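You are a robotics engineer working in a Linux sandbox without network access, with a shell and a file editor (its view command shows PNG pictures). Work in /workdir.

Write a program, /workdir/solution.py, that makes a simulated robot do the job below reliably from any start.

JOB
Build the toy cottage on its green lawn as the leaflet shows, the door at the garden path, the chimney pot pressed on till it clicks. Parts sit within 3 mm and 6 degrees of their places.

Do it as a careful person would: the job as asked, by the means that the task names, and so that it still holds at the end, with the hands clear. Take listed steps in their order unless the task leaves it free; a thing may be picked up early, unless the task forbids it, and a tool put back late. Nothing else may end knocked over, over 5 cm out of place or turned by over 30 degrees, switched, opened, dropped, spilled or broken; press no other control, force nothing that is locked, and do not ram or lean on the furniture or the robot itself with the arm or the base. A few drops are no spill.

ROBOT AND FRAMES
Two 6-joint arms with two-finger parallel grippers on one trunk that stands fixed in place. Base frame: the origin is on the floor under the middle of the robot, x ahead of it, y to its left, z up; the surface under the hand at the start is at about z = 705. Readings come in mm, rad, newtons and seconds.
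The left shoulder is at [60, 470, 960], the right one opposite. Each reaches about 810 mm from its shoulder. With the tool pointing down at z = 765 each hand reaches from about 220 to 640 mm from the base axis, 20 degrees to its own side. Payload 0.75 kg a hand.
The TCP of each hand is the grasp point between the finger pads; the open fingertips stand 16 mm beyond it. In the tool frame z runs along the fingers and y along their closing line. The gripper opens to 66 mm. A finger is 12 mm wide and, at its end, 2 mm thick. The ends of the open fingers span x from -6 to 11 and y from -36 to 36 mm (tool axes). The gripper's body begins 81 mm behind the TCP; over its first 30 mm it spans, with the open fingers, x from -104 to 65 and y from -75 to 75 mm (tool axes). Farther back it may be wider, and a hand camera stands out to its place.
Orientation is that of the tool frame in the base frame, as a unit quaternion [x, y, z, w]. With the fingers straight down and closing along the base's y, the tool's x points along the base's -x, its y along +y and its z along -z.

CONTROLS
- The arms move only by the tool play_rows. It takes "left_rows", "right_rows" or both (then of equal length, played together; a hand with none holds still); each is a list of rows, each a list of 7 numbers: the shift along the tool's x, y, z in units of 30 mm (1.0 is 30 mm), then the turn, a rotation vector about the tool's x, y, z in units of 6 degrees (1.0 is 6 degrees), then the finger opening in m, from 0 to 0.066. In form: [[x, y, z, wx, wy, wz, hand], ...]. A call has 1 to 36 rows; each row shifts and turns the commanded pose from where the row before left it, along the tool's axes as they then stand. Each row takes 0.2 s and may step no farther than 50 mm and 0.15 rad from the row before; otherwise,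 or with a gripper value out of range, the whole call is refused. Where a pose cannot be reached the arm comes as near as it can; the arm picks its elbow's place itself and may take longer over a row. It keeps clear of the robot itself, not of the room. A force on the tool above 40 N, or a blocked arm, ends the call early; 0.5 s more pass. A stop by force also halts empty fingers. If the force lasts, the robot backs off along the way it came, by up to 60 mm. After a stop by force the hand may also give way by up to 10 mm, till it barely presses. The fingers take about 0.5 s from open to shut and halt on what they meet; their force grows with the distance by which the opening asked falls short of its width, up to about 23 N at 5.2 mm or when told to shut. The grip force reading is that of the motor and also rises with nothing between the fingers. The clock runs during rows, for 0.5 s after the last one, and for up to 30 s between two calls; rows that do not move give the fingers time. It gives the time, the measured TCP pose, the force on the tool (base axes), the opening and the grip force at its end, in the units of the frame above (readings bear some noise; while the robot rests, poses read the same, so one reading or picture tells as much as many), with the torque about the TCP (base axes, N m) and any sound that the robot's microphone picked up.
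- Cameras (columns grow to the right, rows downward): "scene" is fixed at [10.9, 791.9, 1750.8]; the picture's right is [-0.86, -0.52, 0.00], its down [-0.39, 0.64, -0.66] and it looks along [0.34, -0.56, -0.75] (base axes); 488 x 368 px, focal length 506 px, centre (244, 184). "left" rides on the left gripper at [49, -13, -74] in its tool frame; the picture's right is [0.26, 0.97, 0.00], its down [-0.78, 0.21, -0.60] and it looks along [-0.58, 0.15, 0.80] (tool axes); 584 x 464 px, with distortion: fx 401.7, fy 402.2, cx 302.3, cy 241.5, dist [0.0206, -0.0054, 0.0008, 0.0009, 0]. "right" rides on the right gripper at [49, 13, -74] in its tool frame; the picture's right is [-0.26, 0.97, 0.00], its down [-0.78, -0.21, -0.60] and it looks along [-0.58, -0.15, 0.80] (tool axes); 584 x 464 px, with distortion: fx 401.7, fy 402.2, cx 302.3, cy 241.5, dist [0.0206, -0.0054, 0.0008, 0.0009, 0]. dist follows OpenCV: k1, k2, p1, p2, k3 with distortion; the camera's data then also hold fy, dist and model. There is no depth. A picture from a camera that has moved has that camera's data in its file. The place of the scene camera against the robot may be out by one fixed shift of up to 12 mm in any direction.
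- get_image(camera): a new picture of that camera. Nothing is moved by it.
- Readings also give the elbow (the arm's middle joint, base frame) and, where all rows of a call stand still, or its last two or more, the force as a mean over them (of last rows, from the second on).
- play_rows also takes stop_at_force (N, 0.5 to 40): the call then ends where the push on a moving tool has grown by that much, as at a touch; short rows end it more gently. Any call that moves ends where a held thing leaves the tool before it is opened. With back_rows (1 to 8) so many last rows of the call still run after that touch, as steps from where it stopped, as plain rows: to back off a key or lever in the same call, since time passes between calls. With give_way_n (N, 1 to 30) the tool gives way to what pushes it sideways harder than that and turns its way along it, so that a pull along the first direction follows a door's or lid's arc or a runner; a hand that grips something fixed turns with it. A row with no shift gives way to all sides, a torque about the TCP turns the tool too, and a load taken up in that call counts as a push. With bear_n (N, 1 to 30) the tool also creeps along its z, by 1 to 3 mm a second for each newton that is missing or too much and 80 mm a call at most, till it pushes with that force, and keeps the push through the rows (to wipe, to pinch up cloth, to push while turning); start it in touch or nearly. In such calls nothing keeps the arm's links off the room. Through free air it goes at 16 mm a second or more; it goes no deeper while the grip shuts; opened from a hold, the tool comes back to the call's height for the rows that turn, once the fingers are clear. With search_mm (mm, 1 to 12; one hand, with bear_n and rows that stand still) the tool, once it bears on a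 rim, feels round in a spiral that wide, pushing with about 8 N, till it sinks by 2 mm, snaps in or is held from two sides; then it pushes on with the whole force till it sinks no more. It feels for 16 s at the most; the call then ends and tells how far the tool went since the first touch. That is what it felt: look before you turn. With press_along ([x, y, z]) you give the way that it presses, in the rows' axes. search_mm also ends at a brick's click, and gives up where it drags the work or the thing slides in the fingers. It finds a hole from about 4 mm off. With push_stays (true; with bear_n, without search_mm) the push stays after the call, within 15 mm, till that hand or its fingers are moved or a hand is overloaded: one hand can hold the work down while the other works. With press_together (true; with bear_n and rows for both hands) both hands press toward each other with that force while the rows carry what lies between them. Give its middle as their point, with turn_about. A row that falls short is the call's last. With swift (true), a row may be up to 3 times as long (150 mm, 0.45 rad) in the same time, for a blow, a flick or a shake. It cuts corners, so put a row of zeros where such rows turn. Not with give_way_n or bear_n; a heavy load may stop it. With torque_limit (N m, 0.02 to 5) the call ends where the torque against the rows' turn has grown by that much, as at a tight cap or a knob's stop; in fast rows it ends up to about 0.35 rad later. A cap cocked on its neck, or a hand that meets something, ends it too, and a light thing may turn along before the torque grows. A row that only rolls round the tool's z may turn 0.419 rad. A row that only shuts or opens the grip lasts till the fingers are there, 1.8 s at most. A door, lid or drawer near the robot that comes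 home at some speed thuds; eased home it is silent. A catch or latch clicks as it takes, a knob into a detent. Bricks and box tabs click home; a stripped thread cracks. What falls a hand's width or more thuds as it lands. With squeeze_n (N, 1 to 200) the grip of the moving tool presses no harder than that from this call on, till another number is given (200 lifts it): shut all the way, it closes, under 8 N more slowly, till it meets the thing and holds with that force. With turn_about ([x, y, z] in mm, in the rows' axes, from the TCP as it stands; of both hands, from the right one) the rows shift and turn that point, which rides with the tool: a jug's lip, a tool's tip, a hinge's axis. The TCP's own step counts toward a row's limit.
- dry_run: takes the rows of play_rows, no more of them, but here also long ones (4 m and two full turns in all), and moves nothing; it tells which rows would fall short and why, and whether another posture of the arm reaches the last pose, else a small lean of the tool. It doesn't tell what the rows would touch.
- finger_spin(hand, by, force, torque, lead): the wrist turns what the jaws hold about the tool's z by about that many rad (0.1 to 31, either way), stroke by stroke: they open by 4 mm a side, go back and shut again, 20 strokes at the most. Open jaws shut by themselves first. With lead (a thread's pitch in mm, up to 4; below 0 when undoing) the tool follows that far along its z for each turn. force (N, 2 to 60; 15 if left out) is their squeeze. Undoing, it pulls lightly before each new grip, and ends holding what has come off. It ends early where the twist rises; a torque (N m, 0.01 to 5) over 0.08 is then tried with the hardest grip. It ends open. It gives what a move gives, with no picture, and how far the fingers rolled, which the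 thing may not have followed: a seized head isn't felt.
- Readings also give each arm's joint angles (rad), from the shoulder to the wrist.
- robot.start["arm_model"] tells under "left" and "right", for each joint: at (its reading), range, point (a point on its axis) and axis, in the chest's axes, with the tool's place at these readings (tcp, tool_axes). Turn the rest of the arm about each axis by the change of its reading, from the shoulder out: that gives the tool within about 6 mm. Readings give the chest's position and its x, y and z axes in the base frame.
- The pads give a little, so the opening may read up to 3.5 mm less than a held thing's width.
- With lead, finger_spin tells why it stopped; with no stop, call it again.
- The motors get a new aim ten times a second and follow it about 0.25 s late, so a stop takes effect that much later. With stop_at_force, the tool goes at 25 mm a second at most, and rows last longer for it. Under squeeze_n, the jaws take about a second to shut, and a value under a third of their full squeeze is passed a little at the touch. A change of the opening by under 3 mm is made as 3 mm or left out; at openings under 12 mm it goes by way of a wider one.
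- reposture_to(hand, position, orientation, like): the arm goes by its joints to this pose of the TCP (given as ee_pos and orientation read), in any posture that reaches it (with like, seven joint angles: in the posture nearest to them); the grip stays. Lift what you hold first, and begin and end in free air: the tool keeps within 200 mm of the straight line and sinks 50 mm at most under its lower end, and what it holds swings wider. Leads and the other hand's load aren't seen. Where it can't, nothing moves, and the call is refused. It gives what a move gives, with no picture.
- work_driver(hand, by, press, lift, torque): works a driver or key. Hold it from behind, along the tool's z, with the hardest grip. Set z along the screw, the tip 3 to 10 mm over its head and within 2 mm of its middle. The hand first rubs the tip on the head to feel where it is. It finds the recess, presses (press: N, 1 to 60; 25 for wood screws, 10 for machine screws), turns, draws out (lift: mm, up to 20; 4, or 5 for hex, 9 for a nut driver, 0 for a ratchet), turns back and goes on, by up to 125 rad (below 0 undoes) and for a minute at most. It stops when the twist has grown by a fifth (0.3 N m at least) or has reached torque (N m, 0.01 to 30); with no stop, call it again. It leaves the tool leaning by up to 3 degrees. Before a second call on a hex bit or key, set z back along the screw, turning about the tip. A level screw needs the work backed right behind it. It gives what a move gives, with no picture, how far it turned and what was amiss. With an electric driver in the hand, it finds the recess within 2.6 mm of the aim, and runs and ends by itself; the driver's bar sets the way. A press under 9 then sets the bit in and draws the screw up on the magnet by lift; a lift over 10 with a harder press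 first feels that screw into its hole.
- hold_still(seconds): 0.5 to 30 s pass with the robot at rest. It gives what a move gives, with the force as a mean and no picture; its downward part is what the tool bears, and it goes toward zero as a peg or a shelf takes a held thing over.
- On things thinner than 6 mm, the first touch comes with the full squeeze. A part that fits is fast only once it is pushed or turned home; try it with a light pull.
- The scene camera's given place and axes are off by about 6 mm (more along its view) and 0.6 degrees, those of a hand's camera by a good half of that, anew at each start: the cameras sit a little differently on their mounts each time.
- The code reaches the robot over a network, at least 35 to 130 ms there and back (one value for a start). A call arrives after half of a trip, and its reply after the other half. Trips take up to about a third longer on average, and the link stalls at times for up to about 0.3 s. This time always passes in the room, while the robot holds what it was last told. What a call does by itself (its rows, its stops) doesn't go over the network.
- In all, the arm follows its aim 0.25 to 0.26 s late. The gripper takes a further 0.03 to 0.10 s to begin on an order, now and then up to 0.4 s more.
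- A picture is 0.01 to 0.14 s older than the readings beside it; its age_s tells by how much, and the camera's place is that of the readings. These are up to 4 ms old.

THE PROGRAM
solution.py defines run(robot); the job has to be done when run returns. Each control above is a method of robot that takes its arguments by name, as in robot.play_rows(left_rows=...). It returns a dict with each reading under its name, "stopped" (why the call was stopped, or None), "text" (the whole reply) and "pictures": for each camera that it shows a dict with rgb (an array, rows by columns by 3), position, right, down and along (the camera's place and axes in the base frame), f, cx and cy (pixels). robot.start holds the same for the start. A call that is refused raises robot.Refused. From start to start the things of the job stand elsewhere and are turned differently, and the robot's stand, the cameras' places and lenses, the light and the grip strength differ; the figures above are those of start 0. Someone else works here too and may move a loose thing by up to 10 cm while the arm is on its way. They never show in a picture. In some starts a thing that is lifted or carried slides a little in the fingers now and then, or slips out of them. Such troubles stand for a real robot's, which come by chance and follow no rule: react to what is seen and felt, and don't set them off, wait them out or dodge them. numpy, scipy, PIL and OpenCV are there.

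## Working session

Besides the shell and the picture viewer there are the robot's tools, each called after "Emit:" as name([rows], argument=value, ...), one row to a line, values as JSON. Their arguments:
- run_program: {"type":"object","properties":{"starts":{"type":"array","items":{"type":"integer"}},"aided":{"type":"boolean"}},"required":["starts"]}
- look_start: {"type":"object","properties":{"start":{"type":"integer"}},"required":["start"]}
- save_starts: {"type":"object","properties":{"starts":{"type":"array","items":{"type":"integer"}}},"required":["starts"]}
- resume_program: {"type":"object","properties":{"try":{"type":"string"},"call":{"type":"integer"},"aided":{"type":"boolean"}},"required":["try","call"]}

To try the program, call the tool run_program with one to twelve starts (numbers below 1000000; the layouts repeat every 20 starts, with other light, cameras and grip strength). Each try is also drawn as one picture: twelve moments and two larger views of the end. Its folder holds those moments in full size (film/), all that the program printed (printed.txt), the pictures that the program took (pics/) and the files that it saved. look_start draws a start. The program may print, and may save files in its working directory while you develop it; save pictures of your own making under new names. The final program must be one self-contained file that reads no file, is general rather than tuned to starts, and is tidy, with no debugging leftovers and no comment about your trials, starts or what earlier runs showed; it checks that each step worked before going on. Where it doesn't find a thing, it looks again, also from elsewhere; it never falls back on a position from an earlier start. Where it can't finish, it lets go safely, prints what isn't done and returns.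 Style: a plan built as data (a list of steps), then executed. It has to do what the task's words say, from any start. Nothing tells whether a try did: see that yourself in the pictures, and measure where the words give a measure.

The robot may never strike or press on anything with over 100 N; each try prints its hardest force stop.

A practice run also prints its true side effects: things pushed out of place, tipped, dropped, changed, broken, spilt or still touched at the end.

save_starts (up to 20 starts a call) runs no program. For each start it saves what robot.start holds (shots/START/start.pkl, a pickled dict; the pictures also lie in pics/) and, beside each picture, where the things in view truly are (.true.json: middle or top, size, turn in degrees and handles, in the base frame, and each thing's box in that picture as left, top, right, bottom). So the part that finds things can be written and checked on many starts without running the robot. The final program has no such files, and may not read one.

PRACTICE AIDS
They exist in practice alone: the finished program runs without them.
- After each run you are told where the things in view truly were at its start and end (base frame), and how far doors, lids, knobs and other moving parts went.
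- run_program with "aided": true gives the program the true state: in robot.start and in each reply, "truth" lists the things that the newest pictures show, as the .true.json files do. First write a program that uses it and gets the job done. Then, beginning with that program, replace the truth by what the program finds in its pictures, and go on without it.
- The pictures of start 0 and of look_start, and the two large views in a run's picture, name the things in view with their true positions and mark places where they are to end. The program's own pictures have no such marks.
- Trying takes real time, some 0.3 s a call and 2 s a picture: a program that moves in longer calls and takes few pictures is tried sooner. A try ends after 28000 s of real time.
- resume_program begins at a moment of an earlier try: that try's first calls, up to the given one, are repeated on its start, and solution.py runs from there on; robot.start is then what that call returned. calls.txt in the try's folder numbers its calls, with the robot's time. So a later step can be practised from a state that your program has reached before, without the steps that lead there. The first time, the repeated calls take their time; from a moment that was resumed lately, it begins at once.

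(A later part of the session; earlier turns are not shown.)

```bash
cd /workdir && cat src/g_parts.py src/g_z_planner.py src/i_plan.py src/d_shapes.py
```

```text
# ---------------------------------------------------------------- the things of the job

Grasp = namedtuple("Grasp", "tool cost")
NOWHERE = shift(z=-1000)


def grasp(point, way, tilt, depth, cost=0.0, edge=0):
    """The tool on a part: turned and leaning by these degrees, the fingertips that far beyond the point.

    With an edge, -1 or 1, that edge of the fingertips is aimed at the point, rather than their middle.
    """
    tool = shift(*point) @ spin(z=way * DEG) @ DOWNWARD @ spin(y=tilt * DEG) @ shift(4.7 * edge - 4.2, 0, depth - 16)
    return Grasp(tool, cost + (tilt / 40) ** 2 * (1.0 if tilt > 0 else 1.3))


class Thing(Body):
    """Something to be found: by its colour, in one of the ways that it can rest on the table or a tray."""

    def __init__(self, world, name, shape, colour, rests, unsure=3.0):
        """A rest is a pose over the table and how often it repeats in a turn; its height is unsure by so much."""
        super().__init__(world, name, None, NOWHERE, np.zeros(6), shape)
        self.colour, self.rests, self.unsure = colour, rests, unsure

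    def middle(self):
        return apply(self.placed(), self.shape.middle)

    def known(self):
        return self.middle()[2] > TABLE / 2

    def family(self):
        """The thing and all that rides on it."""
        return [self] + [member for body in self.world.bodies if body.parent is self for member in body.family()]

    def figure(self):
        """The shape that the thing shows, with all that rides on it."""
        back = inverse(self.placed())
        return Shape([Solid(apply(back @ member.placed(), solid.points), solid.colour)
                      for member in self.family() for solid in member.shape.solids if solid.weight])

    def look_alikes(self, placed):
        """The poses in which the thing would look much as in this one: end for end, if it is small."""
        middle = pose(apply(placed, self.shape.middle))
        return [middle @ spin(z=np.pi) @ inverse(middle) @ placed] if self.shape.radius < 30 and abs(placed[2, 2]) < 0.5 else []

    def upright(self):
        """A frame on the thing, at its middle, with the axes of the base."""
        return inverse(self.placed()) @ pose(self.middle())


class Part(Thing):
    """A piece of the cottage, with the ways to hold it and the turns that leave it the same."""

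    def __init__(self, world, name, shape, colour, rests, width, grasps, turns, entry, hover):
        """The fingers span the width. The part is carried to the hover height over its seat; lowered from there,
        it first meets something at the entry height."""
        super().__init__(world, name, shape, colour, [(shift(z=TRAY_FLOOR / 2) @ rest, n) for rest, n in rests])
        self.width, self.grasps, self.entry, self.hover = width, grasps, entry, hover
        self.twins = [spin(z=2 * np.pi * k / turns) for k in range(turns)]
        self.origin = None

    def fills(self, opening):
        """Whether fingers that have shut to this opening hold the part by its width."""
        return -3.5 < opening - self.width < 2.5


def make_post(world):
    grasps = [grasp((0, 0, height), 0, tilt, 8, cost) for height, cost in ((85, 0.0), (90, 0.4), (55, 0.5), (42, 0.8))
              for tilt in range(-56, 81, 8)]
    rests = [(np.eye(4), 4), (shift(z=10) @ spin(y=90 * DEG), 2)]
    return Part(world, "post", post_shape(), "brown", rests, 20.0, grasps, 4, SOCKET_DEPTH, POST_HEIGHT + 12)


def make_panel(world, length, colour):
    grasps = [grasp((along, 0, 67), 0, tilt, 7, abs(along) / 40) for tilt in range(-56, 65, 8)
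              for along in (-24, -16, -8, 0, 8, 16, 24)]
    rests = [(np.eye(4), 2), (shift(z=2.5) @ spin(x=90 * DEG), 1)]
    return Part(world, f"{colour} panel", panel_shape(length, colour), colour, rests, 5.0, grasps, 2,
                POST_HEIGHT - SOCKET_DEPTH, POST_HEIGHT + 9)


def make_roof(world):
    grasps = [grasp((0, 0, height), way, tilt, 6, cost) for way, height, cost in ((0, 62, 0.0), (90, 66, 0.4))
              for tilt in range(-56, 57, 8)]
    return Part(world, "roof", roof_shape(), "red", [(np.eye(4), 2)], 27.7, grasps, 2, 8.0, 35.0)


def make_pot(world):
    grasps = [Grasp(grasp((0, 0, 12), 0, tilt, 5).tool, 0.3 * (tilt < 0)) for tilt in range(-90, 91, 10)]
    rests = [(np.eye(4), 24), (shift(z=8.9) @ spin(y=87 * DEG), 1), (shift(z=24) @ spin(y=np.pi), 24)]
    return Part(world, "pot", pot_shape(), "orange", rests, 17.8, grasps, 24, 8.7, 35.0)


# ---------------------------------------------------------------- choosing how to carry a part

Hold = namedtuple("Hold", "cost arm tool postures")
Relay = namedtuple("Relay", "cost giver meeting taker")
LIFT = 50.0


def cheapest(options):
    return min(filter(None, options), key=lambda option: option.cost, default=None)


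class Planner:
    """Chooses the hands and the grasps that get a part to its seat. A hold's tool is a pose on the part."""

    RELAY_COST = 3.5

    def __init__(self, rig, part, seat):
        self.rig, self.part, self.seat = rig, part, seat
        self.rooms = {}

    def holds(self, arm, placed, tool, height, care=1.0):
        """The ways to come straight down from that height with this grasp, whatever may be in the way."""
        result = []
        for twin in self.part.twins:
            for bottom, bottom_cost in arm.postures(placed @ twin @ tool, care):
                result += [Hold((bottom_cost + top_cost) / 2, arm, twin @ tool, np.linspace(top, bottom, 3))
                           for top, top_cost in arm.postures(shift(z=height) @ placed @ twin @ tool, care)
                           if np.abs(top - bottom).max() < 1.0]
        return result

    def pickups(self, arm, grasp):
        return [hold._replace(cost=0.6 * hold.cost + 0.3 * grasp.cost)
                for hold in self.holds(arm, self.part.placed(), grasp.tool, LIFT)]

    def deliveries(self, arm, grasp):
        return [hold._replace(cost=hold.cost + 0.7 * grasp.cost)
                for hold in self.holds(arm, self.seat, grasp.tool, self.part.hover)]

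    def roomy(self, hold, least=0.5):
        """The hold, at a higher cost if the hand has little room; None if it has less than the least."""
        key = hold.postures.tobytes()
        if key not in self.rooms:
            openings = self.part.width - 1, self.part.width + 12
            space = Space(self.rig, hold.arm, [self.rig.other(hold.arm), self.part], openings)
            self.rooms[key] = space.clearance(hold.postures[2])
            if self.rooms[key] > least:
                self.rooms[key] = min(self.rooms[key], *map(space.clearance, hold.postures[:2]))
        room = self.rooms[key]
        return hold._replace(cost=hold.cost + max(0.0, 1 - room / 4)) if room > least else None

    def delivery(self, arm):
        """The best way to the seat with the part as the arm holds it, which may use up some of the planned room."""
        holds = [hold._replace(cost=hold.cost + 0.05 * np.abs(hold.postures[0] - arm.angles).sum())
                 for hold in self.holds(arm, self.seat, inverse(self.part.local), self.part.hover, 0.5)]
        return cheapest(self.roomy(hold, -1.0) for hold in holds)

    def pickup(self):
        """The best hold by which to take the part, to be seated by the same hand or else by the other one."""
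        pairs, takes = [], []
        for arm, grasp in itertools.product(self.rig.arms, self.part.grasps):
            pickups = self.pickups(arm, grasp)
            takes += pickups
            pairs += [(take.cost + put.cost + 0.05 * np.abs(put.postures[0] - take.postures[0]).sum(), take, put)
                      for put in (self.deliveries(arm, grasp) if pickups else ()) for take in pickups]
        best = Hold(np.inf, None, None, None)
        for cost, take, put in sorted(pairs, key=lambda pair: pair[0]):
            if cost < best.cost and self.roomy(take) and self.roomy(put):
                cost += self.roomy(take).cost - take.cost + self.roomy(put).cost - put.cost
                best = cheapest([best, take._replace(cost=cost)])
        if best.cost > self.RELAY_COST:
            relay = self.relay(takes, 7.0)
            if relay:
                best = cheapest([best, relay.giver._replace(cost=relay.cost + self.RELAY_COST - 2)])
        if best.arm is None:
            raise Trouble(f"no hand reaches both the {self.part.name} and its place")
        return best

    def relay(self, takes, margin):
        """The best way to hand the part over, from one of these holds. Its taker's postures lead to the meeting."""
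        puts = {arm: [put for grasp in self.part.grasps for put in self.deliveries(arm, grasp)]
                for arm in {self.rig.other(take.arm) for take in takes}}
        pairs = [(take.cost + put.cost, take, put, twin @ put.tool) for take in takes
                 for put in puts[self.rig.other(take.arm)] for twin in self.part.twins
                 if take.tool[:3, 2] @ twin[:3, :3] @ put.tool[:3, 2] < 0.45]
        relays = []
        for cost, take, put, tool in sorted(pairs, key=lambda pair: pair[0]):
            if len(relays) < 6 and self.side_by_side(take, tool, margin) and self.roomy(put) \
                    and (take.arm.held or self.roomy(take)):
                relay = self.meeting(take, tool)
                relays.append(relay and relay._replace(cost=cost + relay.cost))
        return cheapest(relays)

    def side_by_side(self, take, tool, margin):
        """Whether the other hand has room on the part at this tool pose."""
        pieces, between = take.arm.pieces(self.part.width + 12), inverse(take.tool) @ tool
        return np.linalg.norm(between[:3, 3]) > 12 and all(
            one.distance(other, inverse(local) @ between @ other_local, 30) > margin + spare + other_spare
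            for (one, local, spare), (other, other_local, other_spare) in itertools.product(pieces[::-1], repeat=2))

    def meeting(self, take, tool):
        """The best place for two hands to hold the part at once, between the shoulders."""
        giver, taker = take.arm, self.rig.other(take.arm)
        along = unit(take.tool[:3, 2] + tool[:3, 2])
        across = unit(tool[:3, 2] - take.tool[:3, 2]) * np.sign(giver.chain.shoulder[1])
        middle = pose((take.tool[:3, 3] + tool[:3, 3]) / 2, np.column_stack([np.cross(across, along), across, along]))
        relays = []
        for x, y, roll, pitch in itertools.product((320, 380), (-50, 0, 50), (-20, 0, 20), (0, 20, 40)):
            placed = shift(x, y, 960) @ spin(x=roll * DEG) @ DOWNWARD @ spin(y=-pitch * DEG) @ inverse(middle)
            relays += [Relay((giver_cost + taker_cost) / 2, take, giver_posture, Hold(0.0, taker, tool, [taker_posture]))
                       for giver_posture, giver_cost in giver.postures(placed @ take.tool)
                       for taker_posture, taker_cost in taker.postures(placed @ tool @ shift(z=-LIFT))]
        return cheapest(relays)


# ---------------------------------------------------------------- the plan

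Step = namedtuple("Step", "words action arguments")


def make_plan(scout, builder):
    """The steps of the leaflet. The lawn's y points away from the garden path."""
    lawn, roof, pot = scout.lawn, scout.roof, scout.pot
    one_side, door, back, other_side = scout.panels
    sockets = [shift(*SOCKET * corner, -SOCKET_DEPTH) for corner in CORNERS]
    sides = [shift(way * SOCKET[0]) @ spin(z=np.pi / 2) for way in (1, -1)]
    left, ahead, right = ((400, y) for y in (320, 0, -320))
    return [
        Step("find the rack", scout.find, (scout.rack, left)),
        Step("find the roof", scout.find, (roof, right)),
        Step("find the lawn", scout.find, (lawn, ahead)),
        *[Step(f"stand post {number} in a socket", builder.fit, (post, lawn, sockets, builder.plant))
          for number, post in enumerate(scout.posts, 1)],
        Step("slide in the back wall", builder.fit, (back, lawn, [shift(y=SOCKET[1])], builder.slide_in)),
        Step("slide in one side wall", builder.fit, (one_side, lawn, sides, builder.slide_in)),
        Step("slide in the other side wall", builder.fit, (other_side, lawn, sides, builder.slide_in)),
        Step("slide in the door at the path", builder.fit, (door, lawn, [shift(y=-SOCKET[1])], builder.slide_in)),
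        Step("set the roof on", builder.fit, (roof, lawn, [shift(z=PANEL_HEIGHT)], builder.sink)),
        Step("find the chimney pot", scout.find, (pot, right)),
        Step("set the pot on the chimney", builder.fit, (pot, roof, [shift(z=CHIMNEY_HEIGHT)], builder.cap)),
        Step("press the pot on till it clicks", builder.press_home, ()),
        Step("check the cottage", scout.inspect, ()),
    ]


def run(robot):
    scout = Scout(Rig(robot))
    builder = Builder(scout)
    plan = make_plan(scout, builder)
    for number, step in enumerate(plan):
        note('=====', step.words)
        try:
            step.action(*step.arguments)
        except Trouble as trouble:
            print(f"Gave up: {trouble}.")
            print("Not done:", "; ".join(left.words for left in plan[number:]))
            note('GAVE UP', trouble)
            break
    else:
        print("The cottage is built.")
    builder.stand_down()


# ---------------------------------------------------------------- the parts and the hands

SOCKET_DEPTH, POST_HEIGHT, PANEL_HEIGHT, CHIMNEY_HEIGHT, TRAY_FLOOR = 16.0, 99.0, 75.0, 73.3, 6.0
SOCKET = np.array([55.0, 40.0])
POST_SLOTS = [shift(95, y, TRAY_FLOOR) for y in (-78, -26, 26, 78)]
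PANEL_SLOTS = [shift(-45, y, TRAY_FLOOR) for y in (-81, -27, 27, 81)]


def tray_shape(holders=()):
    rims = [box((-150, 150), (way * 122, way * 130), (0, 14)) for way in (1, -1)]
    rims += [box((way * 142, way * 150), (-130, 130), (0, 14)) for way in (1, -1)]
    floor = box((-150, 150), (-130, 130), (0, TRAY_FLOOR))
    return Shape([Solid(points, "wood", 0) for points in (floor, *rims, *holders)])


def rack_shape():
    return tray_shape([box((72, 118), (-106, 106), (TRAY_FLOOR, 22))]
                      + [apply(slot, box((-25, 25), (-9, 9), (0, 13))) for slot in PANEL_SLOTS])


def lawn_shape():
    paint = (0, 0.05)
    daisies = ((72.6, -71.6), (42, -68.1), (-44.1, -71.6), (-76.8, -68.3))
    return Shape([Solid(rounded(95, 85, 12, (-22, 0)), "green", 0.5),
                  Solid(box((-42, 42), (-34, 34), paint), "wood"),
                  Solid(box((-15.5, 15.5), (-84.3, -34), paint), "white")]
                 + [Solid(disc(4.3, paint, x, y, 12), "white") for x, y in daisies])


def post_shape(half=10.0, groove=3.0, core=5.0, bevel=1.8):
    bar = np.vstack([box((groove, half), (groove, half), (bevel, POST_HEIGHT - bevel)),
                     box((groove + bevel, half - bevel), (groove + bevel, half - bevel), (0, POST_HEIGHT))])
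    return Shape([Solid(box((-core, core), (-core, core), (0, POST_HEIGHT)), "brown")]
                 + [Solid(bar * (x, y, 1), "brown") for x, y in CORNERS])


def panel_shape(length, colour):
    return Shape([Solid(box((-length / 2, length / 2), (-2.5, 2.5), (0, PANEL_HEIGHT)), colour)])


def roof_shape(half=82.0, wide=64.9, ridge=57.3, eave=9.6, thick=4.5, stack=13.85, top=73.3, peg=2.75, tip=82.0, bx=78.5, by=60.5, bz=8.0, gx=70.0):
    inward = thick * unit(np.array([0, eave - ridge, -wide]))
    slope = np.vstack([box((-half, half), (0,), (ridge, ridge - thick)), box((-half, half), (wide,), (eave,)),
                       box((-half, half), (wide,), (eave,)) + inward])
    gable = np.vstack([box((-gx, gx), (0,), (ridge - thick,)), box((-gx, gx), (-by + 2, by - 2), (bz,))])
    return Shape([Solid(slope, "red"), Solid(slope * (1, -1, 1), "red"), Solid(gable, "white", 0),
                  Solid(box((-bx, bx), (-by, by), (0, bz)), "wood", 0),
                  Solid(box((-stack, stack), (-stack, stack), (30, top)), "white"),
                  Solid(np.vstack([disc(peg, (top, tip - 1.5), sides=12), disc(peg - 1.4, (tip,), sides=12)]), "wood", 0.5)])


def pot_shape(body=8.9, rim=10.0, neck=20.0, top=24.0, bevel=0.5):
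    return Shape([Solid(np.vstack([disc(body - bevel, (0,)), disc(body, (bevel, neck))]), "orange"),
                  Solid(np.vstack([disc(rim - bevel, (neck, top)), disc(rim, (neck + bevel, top - bevel))]), "orange")])


def finger_shape(side):
    root = box((-17.0, 18.8), (4.6, 21.9), (-30,))
    blade = np.vstack([box((-0.5, 9.5), (0, 1.7), (16.1,)), root])
    heel = np.vstack([root + (0, 0, 0.5), box((-24, 28), (7, 28), (-48, -56)), box((-18, 20), (8, 28), (-80,))])
    return Shape([Solid(blade * (1, side, 1), "black"), Solid(heel * (1, side, 1), "black", 0)])


def palm_shape():
    block = [(x, y, z) for x, z in ((-90, -92), (-106, -112), (-66, -137), (-50, -112)) for y in (-23, 23)]
    return Shape([Solid(points, "black", 0) for points in (
        box((-16, 24), (-73, 73), (-78, -105)), block, box((-55, 24), (-22, 22), (-105, -140)),
        box((-28, 28), (-28, 28), (-140, -200)), box((24, 66), (-35, 35), (-66, -111)))])
```

```bash
cd /workdir && cat src/a_geometry.py src/b_colour.py
```

```text
"""Builds the toy cottage with two soft arms, steered by their hand cameras.

One filter holds the poses of all parts and the calibration of both arms; each picture is matched,
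edge by edge, against solid models of the parts. One hand works while the other one watches.
Lengths are in mm; a pose is a 4 x 4 matrix; a twist is a shift followed by a rotation vector.
"""
import itertools
from collections import namedtuple
from contextlib import contextmanager, suppress

import cv2
import numpy as np
from scipy.spatial import ConvexHull
from scipy.spatial.transform import Rotation

UP = np.array([0.0, 0.0, 1.0])
DOWNWARD = np.diag([-1.0, 1.0, -1.0, 1.0])
DEG = np.pi / 180
TABLE = 705.0


class Trouble(Exception):
    """A step did not work."""


class NoWay(Trouble):
    """An arm can't get to where it should."""


# ---------------------------------------------------------------- poses

def turn(vector):
    return cv2.Rodrigues(np.asarray(vector, float))[0]


def turn_vector(matrix):
    return Rotation.from_matrix(matrix).as_rotvec()


def pose(place=(0, 0, 0), rotation=None):
    result = np.eye(4)
    result[:3, 3] = place
    if rotation is not None:
        result[:3, :3] = rotation
    return result


def shift(x=0.0, y=0.0, z=0.0):
    return pose((x, y, z))


def spin(x=0.0, y=0.0, z=0.0):
    return pose(rotation=turn((x, y, z)))


def about_y(angle):
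    return np.array([[np.cos(angle), 0, np.sin(angle)], [0, 1, 0], [-np.sin(angle), 0, np.cos(angle)]])


def about_z(angle):
    return np.array([[np.cos(angle), -np.sin(angle), 0], [np.sin(angle), np.cos(angle), 0], [0, 0, 1]])


def inverse(frame):
    return pose(-frame[:3, :3].T @ frame[:3, 3], frame[:3, :3].T)


def apply(frame, points):
    return np.asarray(points, float) @ frame[:3, :3].T + frame[:3, 3]


def from_twist(twist):
    return pose(twist[:3], turn(twist[3:]))


def to_twist(frame):
    return np.r_[frame[:3, 3], turn_vector(frame[:3, :3])]


def adjoint(frame):
    """Maps a twist in the frame's own axes to one in its parent's."""
    result = np.zeros((6, 6))
    result[:3, :3] = result[3:, 3:] = frame[:3, :3]
    result[:3, 3:] = np.cross(frame[:3, 3], frame[:3, :3].T).T
    return result


def blend(first, second, share):
    step = turn_vector(second[:3, :3] @ first[:3, :3].T)
    return pose(first[:3, 3] + share * (second[:3, 3] - first[:3, 3]), turn(share * step) @ first[:3, :3])


def gap(first, second):
    """The distance and the angle between two poses."""
    twist = to_twist(inverse(first) @ second)
    return np.linalg.norm(twist[:3]), np.linalg.norm(twist[3:])


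def yaw_of(frame):
    return np.arctan2(frame[1, 0], frame[0, 0])


def unit(vector):
    return vector / np.maximum(np.linalg.norm(vector, axis=-1, keepdims=True), 1e-12)


# ---------------------------------------------------------------- shapes

class Solid:
    """A convex piece of one colour. Its outline is matched in pictures if it has a weight."""

    def __init__(self, points, colour, weight=1.0):
        self.points = np.asarray(points, float)
        self.colour, self.weight = colour, weight
        hull = ConvexHull(self.points)
        _, first, face = np.unique(np.round(hull.equations, 4) + 0.0, axis=0, return_index=True,
                                   return_inverse=True)
        self.planes = hull.equations[first]
        self.edges = [(*self.points[np.delete(hull.simplices[i], k)], hull.equations[i, :3], hull.equations[j, :3])
                      for i in range(len(face)) for k, j in enumerate(hull.neighbors[i])
                      if i < j and face[i] != face[j]]


class Shape:
    """Solids that move as one."""

    def __init__(self, solids):
        self.solids = solids
        self.planes = np.vstack([s.planes for s in solids])
        self.starts = np.cumsum([0] + [len(s.planes) for s in solids[:-1]])
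        self.colours = np.array([COLOURS.index(s.colour) for s in solids])
        self.weights = np.array([s.weight for s in solids])
        self.middles = np.array([s.points.mean(0) for s in solids])
        self.edges = np.array([e for s in solids for e in s.edges])
        self.owners = np.repeat(np.arange(len(solids)), [len(s.edges) for s in solids])
        self.points = np.vstack([s.points for s in solids])
        self.low, self.high = self.points.min(0), self.points.max(0)
        self.middle = (self.low + self.high) / 2
        self.radius = np.linalg.norm(self.points - self.middle, axis=1).max()
        beads = np.vstack([np.linspace(a, b, int(np.linalg.norm(b - a) / 4) + 2) for a, b in self.edges[:, :2]])
        self.beads = beads[np.unique(np.round(beads / 7), axis=0, return_index=True)[1]]

    def distances(self, points):
        """About how far each point lies outside the shape."""
        return np.maximum.reduceat(self.planes[:, :3] @ points.T + self.planes[:, 3:], self.starts).min(0)

    def distance(self, other, placed, enough):
        """About how far another shape, placed so in this one's frame, is from it. It tells no more than enough."""
        least = enough
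        if np.linalg.norm(apply(placed, other.middle) - self.middle) < self.radius + other.radius + enough:
            for one, beads in ((self, apply(placed, other.beads)), (other, apply(inverse(placed), self.beads))):
                beads = beads[((beads > one.low - enough) & (beads < one.high + enough)).all(1)]
                least = min(least, one.distances(beads).min()) if len(beads) else least
        return least

    def cast(self, origin, rays):
        """How far each unit ray goes before it meets the shape, and the colour that it meets."""
        far, colour = np.full(len(rays), np.inf), np.zeros(len(rays), int)
        to_middle = self.middle - origin
        near = np.flatnonzero(to_middle @ to_middle - np.maximum(rays @ to_middle, 0) ** 2 < self.radius ** 2)
        if len(near):
            slope = self.planes[:, :3] @ rays[near].T + 1e-12
            reach = -(self.planes[:, :3] @ origin + self.planes[:, 3])[:, None] / slope
            enter = np.maximum.reduceat(np.where(slope < 0, reach, -np.inf), self.starts)
            leave = np.minimum.reduceat(np.where(slope > 0, reach, np.inf), self.starts)
            enter[(enter > leave) | (enter < 1)] = np.inf
            far[near], colour[near] = enter.min(0), self.colours[enter.argmin(0)]
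        return far, colour

    def outline(self, eye, angle):
        """Points on the solids' outlines, about that angle apart as seen from the eye.

        Gives the points, the outward normals of their planes of sight, their colours and weights.
        """
        first, last, one, other = self.edges.transpose(1, 0, 2)
        sight = first - eye
        keep = ((sight * one).sum(1) * (sight * other).sum(1) < 0) & (self.weights[self.owners] > 0)
        first, last, owners = first[keep], last[keep], self.owners[keep]
        normals = unit(np.cross(first - eye, last - first))
        normals *= -np.sign(((self.middles[owners] - eye) * normals).sum(1))[:, None]
        span = np.linalg.norm(unit(first - eye) - unit(last - eye), axis=1) / angle
        counts = np.maximum(np.round(span), 1).astype(int)
        edge = np.repeat(np.arange(len(counts)), counts)
        share = (np.arange(len(edge)) - np.repeat(np.cumsum(counts) - counts, counts) + 0.5) / counts[edge]
        points = first[edge] + share[:, None] * (last - first)[edge]
        weights = self.weights[owners] * np.minimum(span / counts, 1)
        return points, normals[edge], self.colours[owners][edge], weights[edge]


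def box(xs, ys, zs):
    return np.array(list(itertools.product(xs, ys, zs)), float)


def disc(radius, heights, x=0.0, y=0.0, sides=24):
    angles = np.arange(sides) * 2 * np.pi / sides
    radius = radius * 2 / (1 + np.cos(np.pi / sides))
    return np.array([(x + radius * np.cos(a), y + radius * np.sin(a), z) for a in angles for z in heights])


def rounded(half_x, half_y, radius, heights):
    return np.vstack([disc(radius, heights, x * (half_x - radius), y * (half_y - radius), 20)
                      for x, y in CORNERS])


CORNERS = ((1, 1), (-1, 1), (-1, -1), (1, -1))


# ---------------------------------------------------------------- colours

# For each colour: its means of log(R/G), log(B/G) and log(brightness / that of the wood around),
# and their spreads.
COLOUR_MODEL = {
    "wood": [((0.10, -0.50, -0.05), (0.07, 0.09, 0.30)), ((0.20, -0.45, 0.0), (0.07, 0.09, 0.25)),
             ((0.24, -0.62, -0.6), (0.08, 0.12, 0.30))],
    "green": [((-0.50, -0.85, -0.2), (0.13, 0.15, 0.35)), ((-0.55, -1.1, -1.0), (0.16, 0.25, 0.5)),
              ((-0.35, -0.6, 0.0), (0.08, 0.15, 0.3))],
    "brown": [((0.45, -0.55, -0.75), (0.11, 0.15, 0.35)), ((0.35, -0.32, -0.35), (0.08, 0.10, 0.25)),
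              ((0.5, -0.6, -1.4), (0.16, 0.2, 0.4)), ((0.27, -0.55, -0.8), (0.09, 0.15, 0.35))],
    "white": [((0.02, -0.13, 0.2), (0.07, 0.10, 0.25)), ((0.10, -0.22, -0.15), (0.07, 0.08, 0.2)),
              ((0.0, -0.2, -0.7), (0.12, 0.14, 0.45))],
    "black": [((0.0, -0.12, -1.1), (0.08, 0.14, 0.45)), ((0.2, -0.2, -1.3), (0.16, 0.14, 0.4)),
              ((0.03, -0.25, -1.1), (0.08, 0.14, 0.4))],
    "blue": [((-0.65, 0.42, -0.5), (0.25, 0.15, 0.4)), ((-0.25, 0.2, -0.4), (0.15, 0.12, 0.4))],
    "yellow": [((0.2, -1.3, 0.0), (0.08, 0.28, 0.35)), ((0.17, -0.8, 0.0), (0.06, 0.25, 0.4))],
    "red": [((1.0, -0.18, -0.45), (0.2, 0.13, 0.35)), ((0.5, -0.05, 0.1), (0.17, 0.08, 0.3))],
    "orange": [((0.55, -1.1, -0.1), (0.11, 0.25, 0.4)), ((0.42, -0.6, 0.0), (0.1, 0.25, 0.35)),
               ((0.65, -1.0, -1.0), (0.16, 0.35, 0.5))],
    "other": [((0.0, -0.4, -0.4), (1.2, 1.2, 1.5))],
}
COLOURS = list(COLOUR_MODEL)
COLOUR_LOW, COLOUR_HIGH, COLOUR_BINS = np.array([-1.4, -2.2, -2.4]), np.array([1.6, 1.0, 1.2]), (100, 80, 24)


def colour_table():
    """The chance of each colour, over a grid of colour features."""
    grid = np.stack(np.meshgrid(*[low + (np.arange(n) + 0.5) * (high - low) / n for low, high, n
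                                  in zip(COLOUR_LOW, COLOUR_HIGH, COLOUR_BINS)], indexing="ij"), -1)
    table = np.stack([np.mean([(1 + (((grid - mean) / spread) ** 2).sum(-1) / 8) ** -5.5 / np.prod(spread)
                               for mean, spread in modes], 0) for modes in COLOUR_MODEL.values()], -1)
    return (table / table.sum(-1, keepdims=True)).reshape(-1, len(COLOURS)).astype(np.float32)


COLOUR_TABLE = colour_table()


def colour_features(rgb):
    logs = np.log(np.maximum(rgb, 0) + 3)
    return np.stack([logs[..., 0] - logs[..., 1], logs[..., 2] - logs[..., 1],
                     np.log(np.maximum(rgb, 0) @ np.float32([0.4, 0.45, 0.15]) + 3)], -1)


class Picture:
    """An undistorted picture with the means to read colours and edges from it."""

    def __init__(self, data):
        self.rgb = np.asarray(data["rgb"], np.float32)
        self.focal = np.array([data["f"], data.get("fy", data["f"])])
        self.centre = np.array([data["cx"], data["cy"]])
        self.size = np.array(self.rgb.shape[1::-1])
        if "dist" in data:
            lens = np.array([[self.focal[0], 0, self.centre[0]], [0, self.focal[1], self.centre[1]], [0, 0, 1]])
            maps = cv2.initUndistortRectifyMap(lens, np.asarray(data["dist"], float), None, lens,
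                                               tuple(map(int, self.size)), cv2.CV_32FC1)
            self.rgb = cv2.remap(self.rgb, *maps, cv2.INTER_CUBIC, borderMode=cv2.BORDER_REPLICATE)
        axes = np.column_stack([data["right"], data["down"], data["along"]])
        self.given = pose(data["position"], Rotation.from_matrix(axes).as_matrix())
        self.smooth = cv2.GaussianBlur(self.rgb, (0, 0), 1.2)
        self.tint = np.array([0.0, 0.0, 4.6])

    def wood_tint(self):
        """How the features of the table's wood differ from their usual values, if the picture shows enough of it."""
        features = colour_features(self.smooth[::6, ::6])
        rays = self.rays(6 * np.indices(features.shape[:2])[::-1].transpose(1, 2, 0)) @ self.given[:3, :3].T
        ground = self.given[:3, 3] + rays * (TABLE - self.given[2, 3]) / np.minimum(rays[..., 2:], -1e-3)
        wood = features[(np.abs(ground[..., :2] - (480, 0)) < (220, 560)).all(-1)
                        & (np.abs(features[..., :2] - (0.13, -0.525)) < (0.23, 0.325)).all(-1)]
        if len(wood) < 400:
            return None
        return np.median(wood[wood[:, 2] > np.percentile(wood[:, 2], 90) - 0.7], 0) - (0.12, -0.43, -0.05)

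    def cells(self, rgb):
        """The rows of the colour table for these RGB values."""
        cell = (colour_features(rgb) - self.tint - COLOUR_LOW) / (COLOUR_HIGH - COLOUR_LOW) * COLOUR_BINS
        return np.ravel_multi_index(tuple(np.moveaxis(cell.astype(int), -1, 0)), COLOUR_BINS, mode="clip")

    def chances(self):
        return COLOUR_TABLE[self.cells(self.smooth)]

    def project(self, points):
        return points[..., :2] / np.maximum(points[..., 2:], 1e-3) * self.focal + self.centre

    def rays(self, pixels):
        flat = (np.asarray(pixels, float) - self.centre) / self.focal
        return unit(np.concatenate([flat, np.ones_like(flat[..., :1])], -1))

    def holds(self, pixels, margin=6):
        return ((pixels > margin) & (pixels < self.size - 1 - margin)).all(-1)

    def find_edges(self, pixels, normals, inner, outer, reach, keep=3):
        """For each outline point, the offsets along its normal of the edges that suit it best, and how well."""
        steps = np.arange(-reach - 4, reach + 5)
        lines = pixels[:, None] + steps[:, None] * normals[:, None]
        along = normals[:, None, ::-1] * (1, -1)
        profile = np.mean([cv2.remap(self.rgb, (lines + k * along).astype(np.float32), None, cv2.INTER_LINEAR,
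                                     borderMode=cv2.BORDER_REPLICATE) for k in (-2, -1, 0, 1, 2)], 0)
        calm = cv2.GaussianBlur(profile, (5, 1), 0.8)
        slope = np.linalg.norm(calm[:, 2:] - calm[:, :-2], axis=2)
        before, here, after = slope[:, 2:-4], slope[:, 3:-3], slope[:, 4:-2]
        offsets = steps[4:-4] + np.clip((before - after) / (2 * (before - 2 * here + after) - 1e-6), -0.5, 0.5)
        cells = self.cells(cv2.blur(profile, (3, 1)))
        inside, outside = cells[:, 1:-7], cells[:, 7:-1]
        own = COLOUR_TABLE[inside, inner[:, None]] - COLOUR_TABLE[outside, inner[:, None]]
        behind = COLOUR_TABLE[outside, outer[:, None]] - COLOUR_TABLE[inside, outer[:, None]]
        suits = np.clip(own, 0, 1) ** 0.5 * (0.7 + 0.3 * np.clip(behind, -1, 1))
        contrast = here / (calm[:, 4:-4].mean(2) + 15)
        suits *= np.clip(contrast / 0.12 - 0.3, 0, 1) * (here >= before) * (here > after) * self.holds(lines[:, 4:-4], 4)
        best = np.argsort(-suits, axis=1)[:, :keep]
        return np.take_along_axis(offsets, best, 1), np.take_along_axis(suits, best, 1)
```

```bash
cd /workdir && cat src/c_world.py src/c_z_search.py; cat replay.py t71.py
```

```text
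# ---------------------------------------------------------------- what is known of the room

Outline = namedtuple("Outline", "pixels normals inner outer weights blur per_twist owners")
Match = namedtuple("Match", "share count")


def spreads(across, upward, tilt, yaw):
    """The uncertainty of a pose, from mm and degrees."""
    return np.array([across, across, upward, tilt * DEG, tilt * DEG, yaw * DEG])


class Body:
    """A rigid thing whose pose on its parent is known with some uncertainty."""

    def __init__(self, world, name, parent, local, spread, shape=None):
        self.world, self.name, self.parent, self.local, self.shape = world, name, parent, local, shape
        self.slot = world.add(self, spread)

    def root(self):
        return self if self.parent is None else self.parent.root()

    def placed(self):
        return self.local if self.parent is None else self.parent.placed() @ self.local

    def response(self):
        """The twist of the body, in the base frame, for each unit of error in the world's state."""
        result = np.zeros((6, len(self.world.covariance))) if self.parent is None else self.parent.response()
        result[:, self.slot] += adjoint(self.placed())
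        return result

    def correct(self, error):
        self.local = self.local @ from_twist(error)

    def loosen(self, spread, about=np.eye(4)):
        """Allows for the body having moved by about that much, in the given frame on it."""
        moved = adjoint(about) * spread
        self.world.covariance[self.slot, self.slot] += moved @ moved.T

    def put(self, parent, local, spread, about=np.eye(4)):
        """Replaces what is known of the body."""
        self.parent, self.local = parent, local
        self.world.covariance[self.slot] = 0
        self.world.covariance[:, self.slot] = 0
        self.loosen(spread, about)

    def hang_on(self, parent):
        """Lets the body ride on another one from now on, where it is."""
        placed = self.placed()
        change = np.eye(len(self.world.covariance))
        change[self.slot] = adjoint(inverse(placed)) @ (self.response() - (parent.response() if parent else 0))
        self.world.covariance = change @ self.world.covariance @ change.T
        self.parent, self.local = parent, inverse(parent.placed()) @ placed if parent else placed

    def tie(self, other, about, target, spread):
        """Takes in that a frame on the body lies at the target, a pose that rides on the other body."""
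        back = inverse(self.placed() @ about)
        response = self.response() - (other.response() if other else 0)
        self.world.measure(adjoint(back) @ response, to_twist(back @ target), spread)

    def doubt(self, other, about=np.eye(4)):
        """The standard deviations of the pose of a frame on the body, relative to another body."""
        response = adjoint(inverse(self.placed() @ about)) @ (self.response() - other.response())
        return np.sqrt(np.maximum(np.diag(response @ self.world.covariance @ response.T), 0))


class World:
    """A Kalman filter over all bodies, corrected by the outlines that pictures show."""

    POINT_SPACING = 5.0
    POINTS_ALIKE = 8.0

    def __init__(self):
        self.bodies = []
        self.covariance = np.zeros((0, 0))
        self.random = np.random.default_rng(0)

    def add(self, body, spread):
        size = len(self.covariance)
        slot = slice(size, size + len(spread))
        self.covariance = np.pad(self.covariance, (0, len(spread)))
        self.covariance[slot, slot] = np.diag(np.square(spread))
        self.bodies.append(body)
        return slot

    def snapshot(self):
        return [(body.parent, body.local) for body in self.bodies], self.covariance.copy()

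    def restore(self, snapshot):
        for body, (parent, local) in zip(self.bodies, snapshot[0]):
            body.parent, body.local = parent, local
        self.covariance = snapshot[1].copy()

    def correct(self, error):
        for body in self.bodies:
            body.correct(error[body.slot])

    def measure(self, response, residual, spread):
        """Takes in a linear measurement of the state's error."""
        cross = self.covariance @ response.T
        gain = cross @ np.linalg.inv(response @ cross + np.diag(np.square(spread)))
        self.correct(gain @ residual)
        self.covariance = self.covariance - gain @ cross.T

    def cast(self, origin, rays, without=()):
        far, colour = np.full(len(rays), np.inf), np.zeros(len(rays), int)
        for body in self.bodies:
            if body.shape and body not in without:
                back = inverse(body.placed())
                its_far, its_colour = body.shape.cast(apply(back, origin), rays @ back[:3, :3].T)
                colour = np.where(its_far < far, its_colour, colour)
                far = np.minimum(far, its_far)
        return far, colour

    def outline(self, picture, camera, bodies, without=()):
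        """The points of the bodies' outlines at which the picture should show a change of colour."""
        view = camera.placed()
        eye, axes = view[:3, 3], view[:3, :3]
        pieces = []
        for number, body in enumerate(bodies):
            placed = body.placed()
            points, normals, colours, weights = body.shape.outline(apply(inverse(placed), eye),
                                                                   self.POINT_SPACING / picture.focal[0])
            pieces.append(((apply(placed, points) - eye) @ axes, normals @ placed[:3, :3].T @ axes, colours,
                           weights, np.full(len(points), number)))
        points, normals, inner, weights, owners = map(np.concatenate, zip(*pieces))
        pixels, normals = picture.project(points), unit(normals[:, :2])
        keep = np.flatnonzero((points[:, 2] > 15) & picture.holds(pixels))
        sides = np.vstack([pixels[keep] + side * normals[keep] for side in (-0.02, -2.0, 2.5)])
        far, colour = (a.reshape(3, -1) for a in self.cast(eye, picture.rays(sides) @ axes.T, without))
        distance = np.linalg.norm(points[keep], axis=1)
        seen = ((far[0] > distance - 1.5) & (colour[0] == inner[keep]) & (colour[1] == inner[keep])
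                & (colour[2] != inner[keep]) & (far[2] > distance - 10))
        keep, outer = keep[seen], colour[2][seen]
        points, normals, owners = points[keep], normals[keep], owners[keep]
        depth = points[:, 2:]
        pull = normals * picture.focal / depth
        pull = np.hstack([pull, -(pull * points[:, :2]).sum(1, keepdims=True) / depth]) @ axes.T
        per_twist = np.hstack([pull, np.cross(points @ axes.T + eye, pull)])
        blur = np.hypot(0.45, 0.15 * picture.focal[0] / depth[:, 0])
        return Outline(pixels[keep], normals, inner[keep], outer, weights[keep], blur, per_twist, owners)

    def response(self, outline, camera, bodies):
        """How many pixels each point of the outline moves for each unit of error in the state."""
        result, of_camera = np.zeros((len(outline.owners), len(self.covariance))), camera.response()
        for number, body in enumerate(bodies):
            result[outline.owners == number] = outline.per_twist[outline.owners == number] @ (body.response() - of_camera)
        return result

    def insight(self, picture, camera, bodies, frame):
        """For each body, the information on its twist in this frame that a picture would give."""
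        outline = self.outline(picture, camera, bodies)
        rows = outline.per_twist @ adjoint(frame) * (np.sqrt(outline.weights / self.POINTS_ALIKE) / outline.blur)[:, None]
        return np.array([rows[outline.owners == k].T @ rows[outline.owners == k] for k in range(len(bodies))])

    def match(self, picture, camera, bodies, without=()):
        """Corrects the state by a picture, and tells for each body how well its outline fits."""
        before = self.snapshot()
        values, vectors = np.linalg.eigh(self.covariance)
        root = vectors * np.sqrt(np.maximum(values, 0))
        state = np.zeros(len(root))
        for reach in (1.0, 0.25, 0.0):
            outline = self.outline(picture, camera, bodies, without)
            if len(outline.pixels) < 8:
                self.restore(before)
                return {body: Match(0.0, 0.0) for body in bodies}
            response = self.response(outline, camera, bodies) @ root
            doubt = reach * np.minimum(np.linalg.norm(response, axis=1), 25)
            offsets, suits = picture.find_edges(outline.pixels, outline.normals, outline.inner, outline.outer,
                                                int(2.5 * np.percentile(doubt, 95)) + 4)
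            offsets = offsets + (response @ state)[:, None]
            state, information = self.settle(outline, response, offsets, suits, doubt, state, reach == 1.0)
            self.restore(before)
            self.correct(root @ state)
        self.covariance = root @ np.linalg.solve(np.eye(len(root)) + information, root.T)
        near = np.abs(offsets - (response @ state)[:, None]) < 1.0 + outline.blur[:, None]
        fits = (near & (suits > 0.2)).any(1) * outline.weights
        self.debug = (outline, fits, state)
        counts = [outline.weights[outline.owners == k].sum() for k in range(len(bodies))]
        return {body: Match(fits[outline.owners == k].sum() / max(counts[k], 1e-6), counts[k])
                for k, body in enumerate(bodies)}

    def settle(self, outline, response, offsets, suits, doubt, state, widely):
        """The whitened state that best lays the outline on the edges found, and the information gained."""
        values, vectors = np.linalg.eigh(response.T @ response)
        basis = vectors[:, values > 0.5]
        reduced = response @ basis
        offsets = offsets - (response @ state - reduced @ (basis.T @ state))[:, None]
        weights = outline.weights / self.POINTS_ALIKE

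        def likeness(guess, width):
            return suits * np.exp(-0.5 * ((offsets - (guess @ reduced.T)[..., None]) / width[:, None]) ** 2)

        def score(guess, width):
            return np.log(0.08 + likeness(guess, width).sum(-1)) @ weights - 0.5 * (guess ** 2).sum(-1)

        guesses = [basis.T @ state]
        if widely and np.percentile(doubt, 90) > 2.5:
            draws = self.random.normal(size=(400, basis.shape[1]))
            order = np.argsort(-score(draws, np.hypot(1.0, 0.4 * doubt)) - 0.4 * (draws ** 2).sum(1))
            guesses += list(draws[order[:7]])
        results = []
        for number, guess in enumerate(guesses):
            for share in (1.0, 0.7, 0.5, 0.35, 0.25, 0.17, 0.1, 0.05, 0.0, 0.0, 0.0)[2 if number else 0:]:
                width = np.hypot(1.6 * outline.blur, share * doubt)
                like = likeness(guess, width)
                like /= 0.08 + like.sum(1, keepdims=True)
                strength = weights * (1.6 / width) ** 2
                information = (reduced.T * (strength * like.sum(1))) @ reduced
                guess = np.linalg.solve(np.eye(len(guess)) + information,
                                        reduced.T @ (strength * (like * offsets).sum(1)))
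            results.append((score(guess, width), guess, information))
        _, guess, information = max(results, key=lambda result: result[0])
        return basis @ guess, basis @ information @ basis.T


Find = namedtuple("Find", "score placed")


class Search:
    """Finds where a shape would explain those colours of a picture that nothing known explains."""

    STRIDE = 2

    def __init__(self, world, picture, camera, without):
        self.picture, self.view = picture, camera.placed()
        self.eye = self.view[:3, 3]
        chances = picture.chances()[::self.STRIDE, ::self.STRIDE]
        pixels = np.indices(chances.shape[:2])[::-1].reshape(2, -1).T * self.STRIDE
        far, colour = world.cast(self.eye, self.rays(pixels), without)
        known = (np.isfinite(far) & (colour != COLOURS.index("wood"))).reshape(chances.shape[:2])
        self.open = ~known * (1 - chances[..., COLOURS.index("black")])
        self.chances = chances * ~known[..., None]

    def rays(self, pixels):
        return self.picture.rays(pixels) @ self.view[:3, :3].T

    def pixels(self, points):
        return self.picture.project((points - self.eye) @ self.view[:3, :3])

    def seeds(self, colour, height):
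        """Points at that height, behind the patches of the colour, the largest first."""
        patches = cv2.morphologyEx(np.uint8(self.chances[..., colour] > 0.5), cv2.MORPH_OPEN, np.ones((2, 2)))
        _, _, stats, middles = cv2.connectedComponentsWithStats(patches)
        rays = self.rays(middles[1:][np.argsort(-stats[1:, cv2.CC_STAT_AREA])] * self.STRIDE)
        rays = rays[rays[:, 2] < -0.2]
        return self.eye + rays * (height - self.eye[2]) / rays[:, 2:]

    def template(self, shape, placed, key):
        """Points that sample the shape's picture and a rim around it, their colours, and what each counts for."""
        corners = self.pixels(apply(placed, shape.points))
        pitch = min(np.sqrt(np.prod(np.ptp(corners, axis=0) + 4) / 500), max(5.0, np.ptp(corners, axis=0).max() / 70))
        grid = np.stack(np.meshgrid(*map(np.arange, corners.min(0) - 2 * pitch, corners.max(0) + 3 * pitch,
                                         [pitch] * 2)), -1)
        rays, back = self.rays(grid.reshape(-1, 2)), inverse(placed)
        far, colours = shape.cast(apply(back, self.eye), rays @ back[:3, :3].T)
        inside = np.isfinite(far)
        used = cv2.dilate(np.uint8(inside.reshape(grid.shape[:2])), np.ones((3, 3))).ravel() > 0
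        far = np.where(inside, far, np.linalg.norm(apply(placed, shape.middle) - self.eye))
        colours = np.where(inside, colours, key)
        counts = np.where(inside, 1.0, -0.7) / np.sqrt(np.bincount(colours, inside)[colours] + 1)
        return (self.eye + rays * far[:, None])[used], colours[used], counts[used] / max(counts[inside].sum(), 1)

    def slide(self, shape, placed, key, span, blurred=None):
        """The best fit among level shifts of up to the span. On a blurred picture only the inside counts."""
        points, colours, counts = self.template(shape, placed, key)
        steps = np.linspace(-span, span, 5 if blurred is None else 9)
        shifts = box(steps, steps, (0,))
        pixels = self.pixels(points + shifts[:, None])
        shown = self.picture.holds(pixels, 1)
        columns, rows = np.moveaxis((pixels / self.STRIDE + 0.5).astype(int) * shown[..., None], -1, 0)
        areas = np.maximum(counts, 0)
        if blurred is None:
            scores = shown * self.chances[rows, columns, colours] @ counts - 0.2 * shown * self.open[rows, columns] @ areas
        else:
            scores = shown * blurred[rows, columns, colours] @ areas
        return Find(scores.max(), pose(shifts[scores.argmax()]) @ placed)

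    def places(self, shape, colour, rest, turns, allowed):
        """The best fits, the very best first. The shape lies as at rest, but shifted and turned."""
        key = COLOURS.index(colour)
        anchor = apply(rest, shape.middles[shape.colours == key].mean(0))
        span, rough, found = 0.4 * shape.radius, [], []
        blurred = cv2.GaussianBlur(self.chances, (0, 0),
                                   span / 8 * self.picture.focal[0] / (self.eye[2] - anchor[2]) / self.STRIDE)
        for seed in [seed for seed in self.seeds(key, anchor[2]) if allowed(seed)][:6]:
            fits = [self.slide(shape, pose(seed, about_z(yaw)) @ pose(-anchor) @ rest, key, span, blurred)
                    for yaw in np.arange(0, 360 / turns, 15) * DEG]
            rough += sorted(fits, key=lambda fit: -fit.score)[:3]
        for fit in sorted(rough, key=lambda fit: -fit.score)[:9]:
            for step in (1 / 4, 1 / 8, 1 / 20):
                middle = pose(apply(fit.placed, shape.middle))
                fit = max((self.slide(shape, middle @ spin(z=way * step * 26 * DEG) @ inverse(middle) @ fit.placed, key,
                                      step * span) for way in (-1, 0, 1)), key=lambda fit: fit.score)
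            found.append(fit)
        return sorted(found, key=lambda fit: -fit.score)
"""Replays a recorded try through the program that made it (open loop), to look at its state."""
import pickle,glob,json,sys,os,numpy as np
from PIL import Image
class Stop(BaseException): pass
class Replay:
    class Refused(Exception): pass
    def __init__(s,run):
        s.d=os.path.abspath(sorted(glob.glob('/workdir/runs/%s*'%run))[0]); n=int(s.d.split('start')[-1])
        s.start=pickle.load(open(f'/workdir/shots/{n}/start.pkl','rb')); s.R=pickle.load(open(s.d+'/raw.pkl','rb')); s.i=0
        s.pics=sorted(p for p in glob.glob(s.d+'/pics/*.json') if '/000_' not in p and 'true' not in p); s.p=0
    def get_image(s,camera):
        r=s.R[s.i]; assert r[0]=='shoot' and r[1]==camera,(s.i,r[0]); s.i+=1
        f=s.pics[s.p]; s.p+=1; d=json.load(open(f)); d['rgb']=np.array(Image.open(f[:-4]+'png').convert('RGB')); return {'pictures':{camera:d}}
    def __getattr__(s,c):
        def f(**k):
            r=s.R[s.i]
            if c=='reposture_to' and (r[0]!=c or np.abs(np.subtract(k['position'],r[1]['position'])).max()>3): raise s.Refused('no')
            assert r[0]==c,(s.i,r[0],c); s.i+=1; return dict(r[2],text='')
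        return f
def load(run):
    rb=Replay(run); os.makedirs('/tmp/rp',exist_ok=True); os.chdir('/tmp/rp'); G={}; exec(compile(open(rb.d+'/solution.py').read(),'solution','exec'),G); G['TR']['quiet']=1; return rb,G
from replay import *
rb,G=load('034_start113'); P=G['Planner']; _d=P.delivery
def delivery(self,arm):
    r=_d(self,arm)
    if r is None:
        hs=self.deliveries(arm,G['Grasp'](G['inverse'](self.part.local),0.0)); print('call',rb.i,self.part.name,len(hs),G['tw'](G['to_twist'](G['inverse'](self.part.local))))
        for h in hs:
            sp=G['Space'](self.rig,arm,[self.rig.other(arm),self.part],(4,17)); print(' cost %.2f'%h.cost,[round(sp.clearance(p),2) for p in h.postures])
            tool=arm.chain.tool(h.postures[2])
            for b in self.rig.world.bodies:
                if b.shape and b.root() not in self.rig.arms:
                    ds=[b.shape.distance(s,G['inverse'](b.placed())@tool@l,20)-sp_ for s,l,sp_ in sp.moving]
                    if min(ds)<4: print('   ',b.name,np.round(ds,1),G['tw'](G['to_twist'](b.local)))
        for tw in self.part.twins:
            for hgt in (0,self.part.hover):
                t=G['shift'](z=hgt)@self.seat@tw@G['inverse'](self.part.local); print(' stretch',round(arm.chain.stretch(t),1),[(round(arm.chain.slack(p),2),round(p[4],2)) for p in arm.chain.postures(t)])
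        raise Stop
    return r
P.delivery=delivery
try: G['run'](rb)
except Stop: pass
print(open('/tmp/rp/trace.txt').read()[-600:])
```

```bash
cd /workdir && python3 rw.py 036_start117 238 246; cat rw.py; grep -n "TROUBLE" -B6 -A6 runs/036_start117/trace.txt | cut -c1-220
```

```text
238 shoot left
239 reposture left    t 258.4 [401.9, 393.0, 870.6] F [0.1, -0.9, -9.2] open 3.8 33.2  
240 reposture left    t 260.5 [444.5, 3.9, 903.4] F [-16.0, 19.9, -3.4] open 3.8 32.7  
241 reposture right    t 262.5 [655.2, -29.8, 948.9] F [-20.2, -10.0, 3.9] open 66.1 0.0  
242 reposture right    t 263.8 [691.9, -73.1, 1049.8] F [-21.2, -8.8, -1.7] open 66.1 0.1  stopped (right hand): the force on the tool passed its limit at 42 N (the readings are from after the stop); the commanded pose is now the measured one
243 reposture right    t 264.6 [691.5, -71.0, 1047.0] F [10.1, 2.9, -0.9] open 66.1 0.1  
244 play_rows left 3 0 200 t 265.8 [444.7, 4.0, 903.6] F [-4.9, 5.1, -1.9] open 3.8 32.9  
245 reposture left    t 266.6 [444.6, 3.6, 903.4] F [7.2, -7.7, -4.4] open 3.8 33.2  
246 reposture right    t 268.4 [684.6, -74.8, 1085.2] F [-1.9, 0.3, -6.5] open 66.1 0.1  
import sys,pickle,glob,numpy as np
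d=sorted(glob.glob('runs/%s*'%sys.argv[1]))[0]; R=pickle.load(open(d+'/raw.pkl','rb')); a,b=int(sys.argv[2]),int(sys.argv[3])
for i,r in enumerate(R,1):
    if a<=i<=b:
        if r[0]=='shoot': print(i,'shoot',r[1]); continue
        c,k,rep,_=r; s=k.get('hand') or ('left' if 'left_rows' in k else 'right'); rows=k.get(s+'_rows')
        print(i,c[:9],s,len(rows) if rows else '',round(rows[-1][6]*1000) if rows else '',k.get('squeeze_n',''),'t',rep['clock'],rep[s+'_ee_pos'],'F',rep[s+'_ft_force'],'open',rep[s+'_opening'],rep[s+'_gripper_force'],rep.get('heard') or '',rep['stopped'] or '')
166-  match d090 call 232 left white panel 0.87/76 yellow panel 1.00/37 finger 1.00/85 finger 1.00/79
167-gripped 3.8 [ 0.3   0.12  0.77  0.01  0.04 -0.08]
168-  match d091 call 238 left white panel 0.92/84 yellow panel 1.00/44 finger 1.00/61 finger 0.80/44
169-put left 0.3 [   5.09   -0.07   73.37    0.22 -163.95   -0.31]
170-vantage [-1.    0.27  2.03  0.82  0.36 -0.38]
171-  call 242 reposture_to stopped stopped (right hand): the force on the tool passed its limit at 42 N (the readings are from after the stop); the commanded pose is now the measured one ['stops so far: 1, the hardest a
172:TROUBLE the right arm was stopped: stopped (right hand): the force on the tool passed its limit at 42 N (the readings are from after the stop); the commanded pose is now the measured one
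173-  call 243 reposture_to stopped None ['stops so far: 1, the hardest at 42 N']
174-  call 244 play_rows stopped None ['stops so far: 1, the hardest at 42 N']
175-put left 0.1 [   5.09   -0.07   73.37    0.22 -163.95   -0.31]
176-  call 245 reposture_to stopped None ['stops so far: 1, the hardest at 42 N']
177-vantage [-1.    0.27  2.03  0.82  0.36 -0.38]
178-  call 246 reposture_to stopped None ['stops so far: 1, the hardest at 42 N']
```

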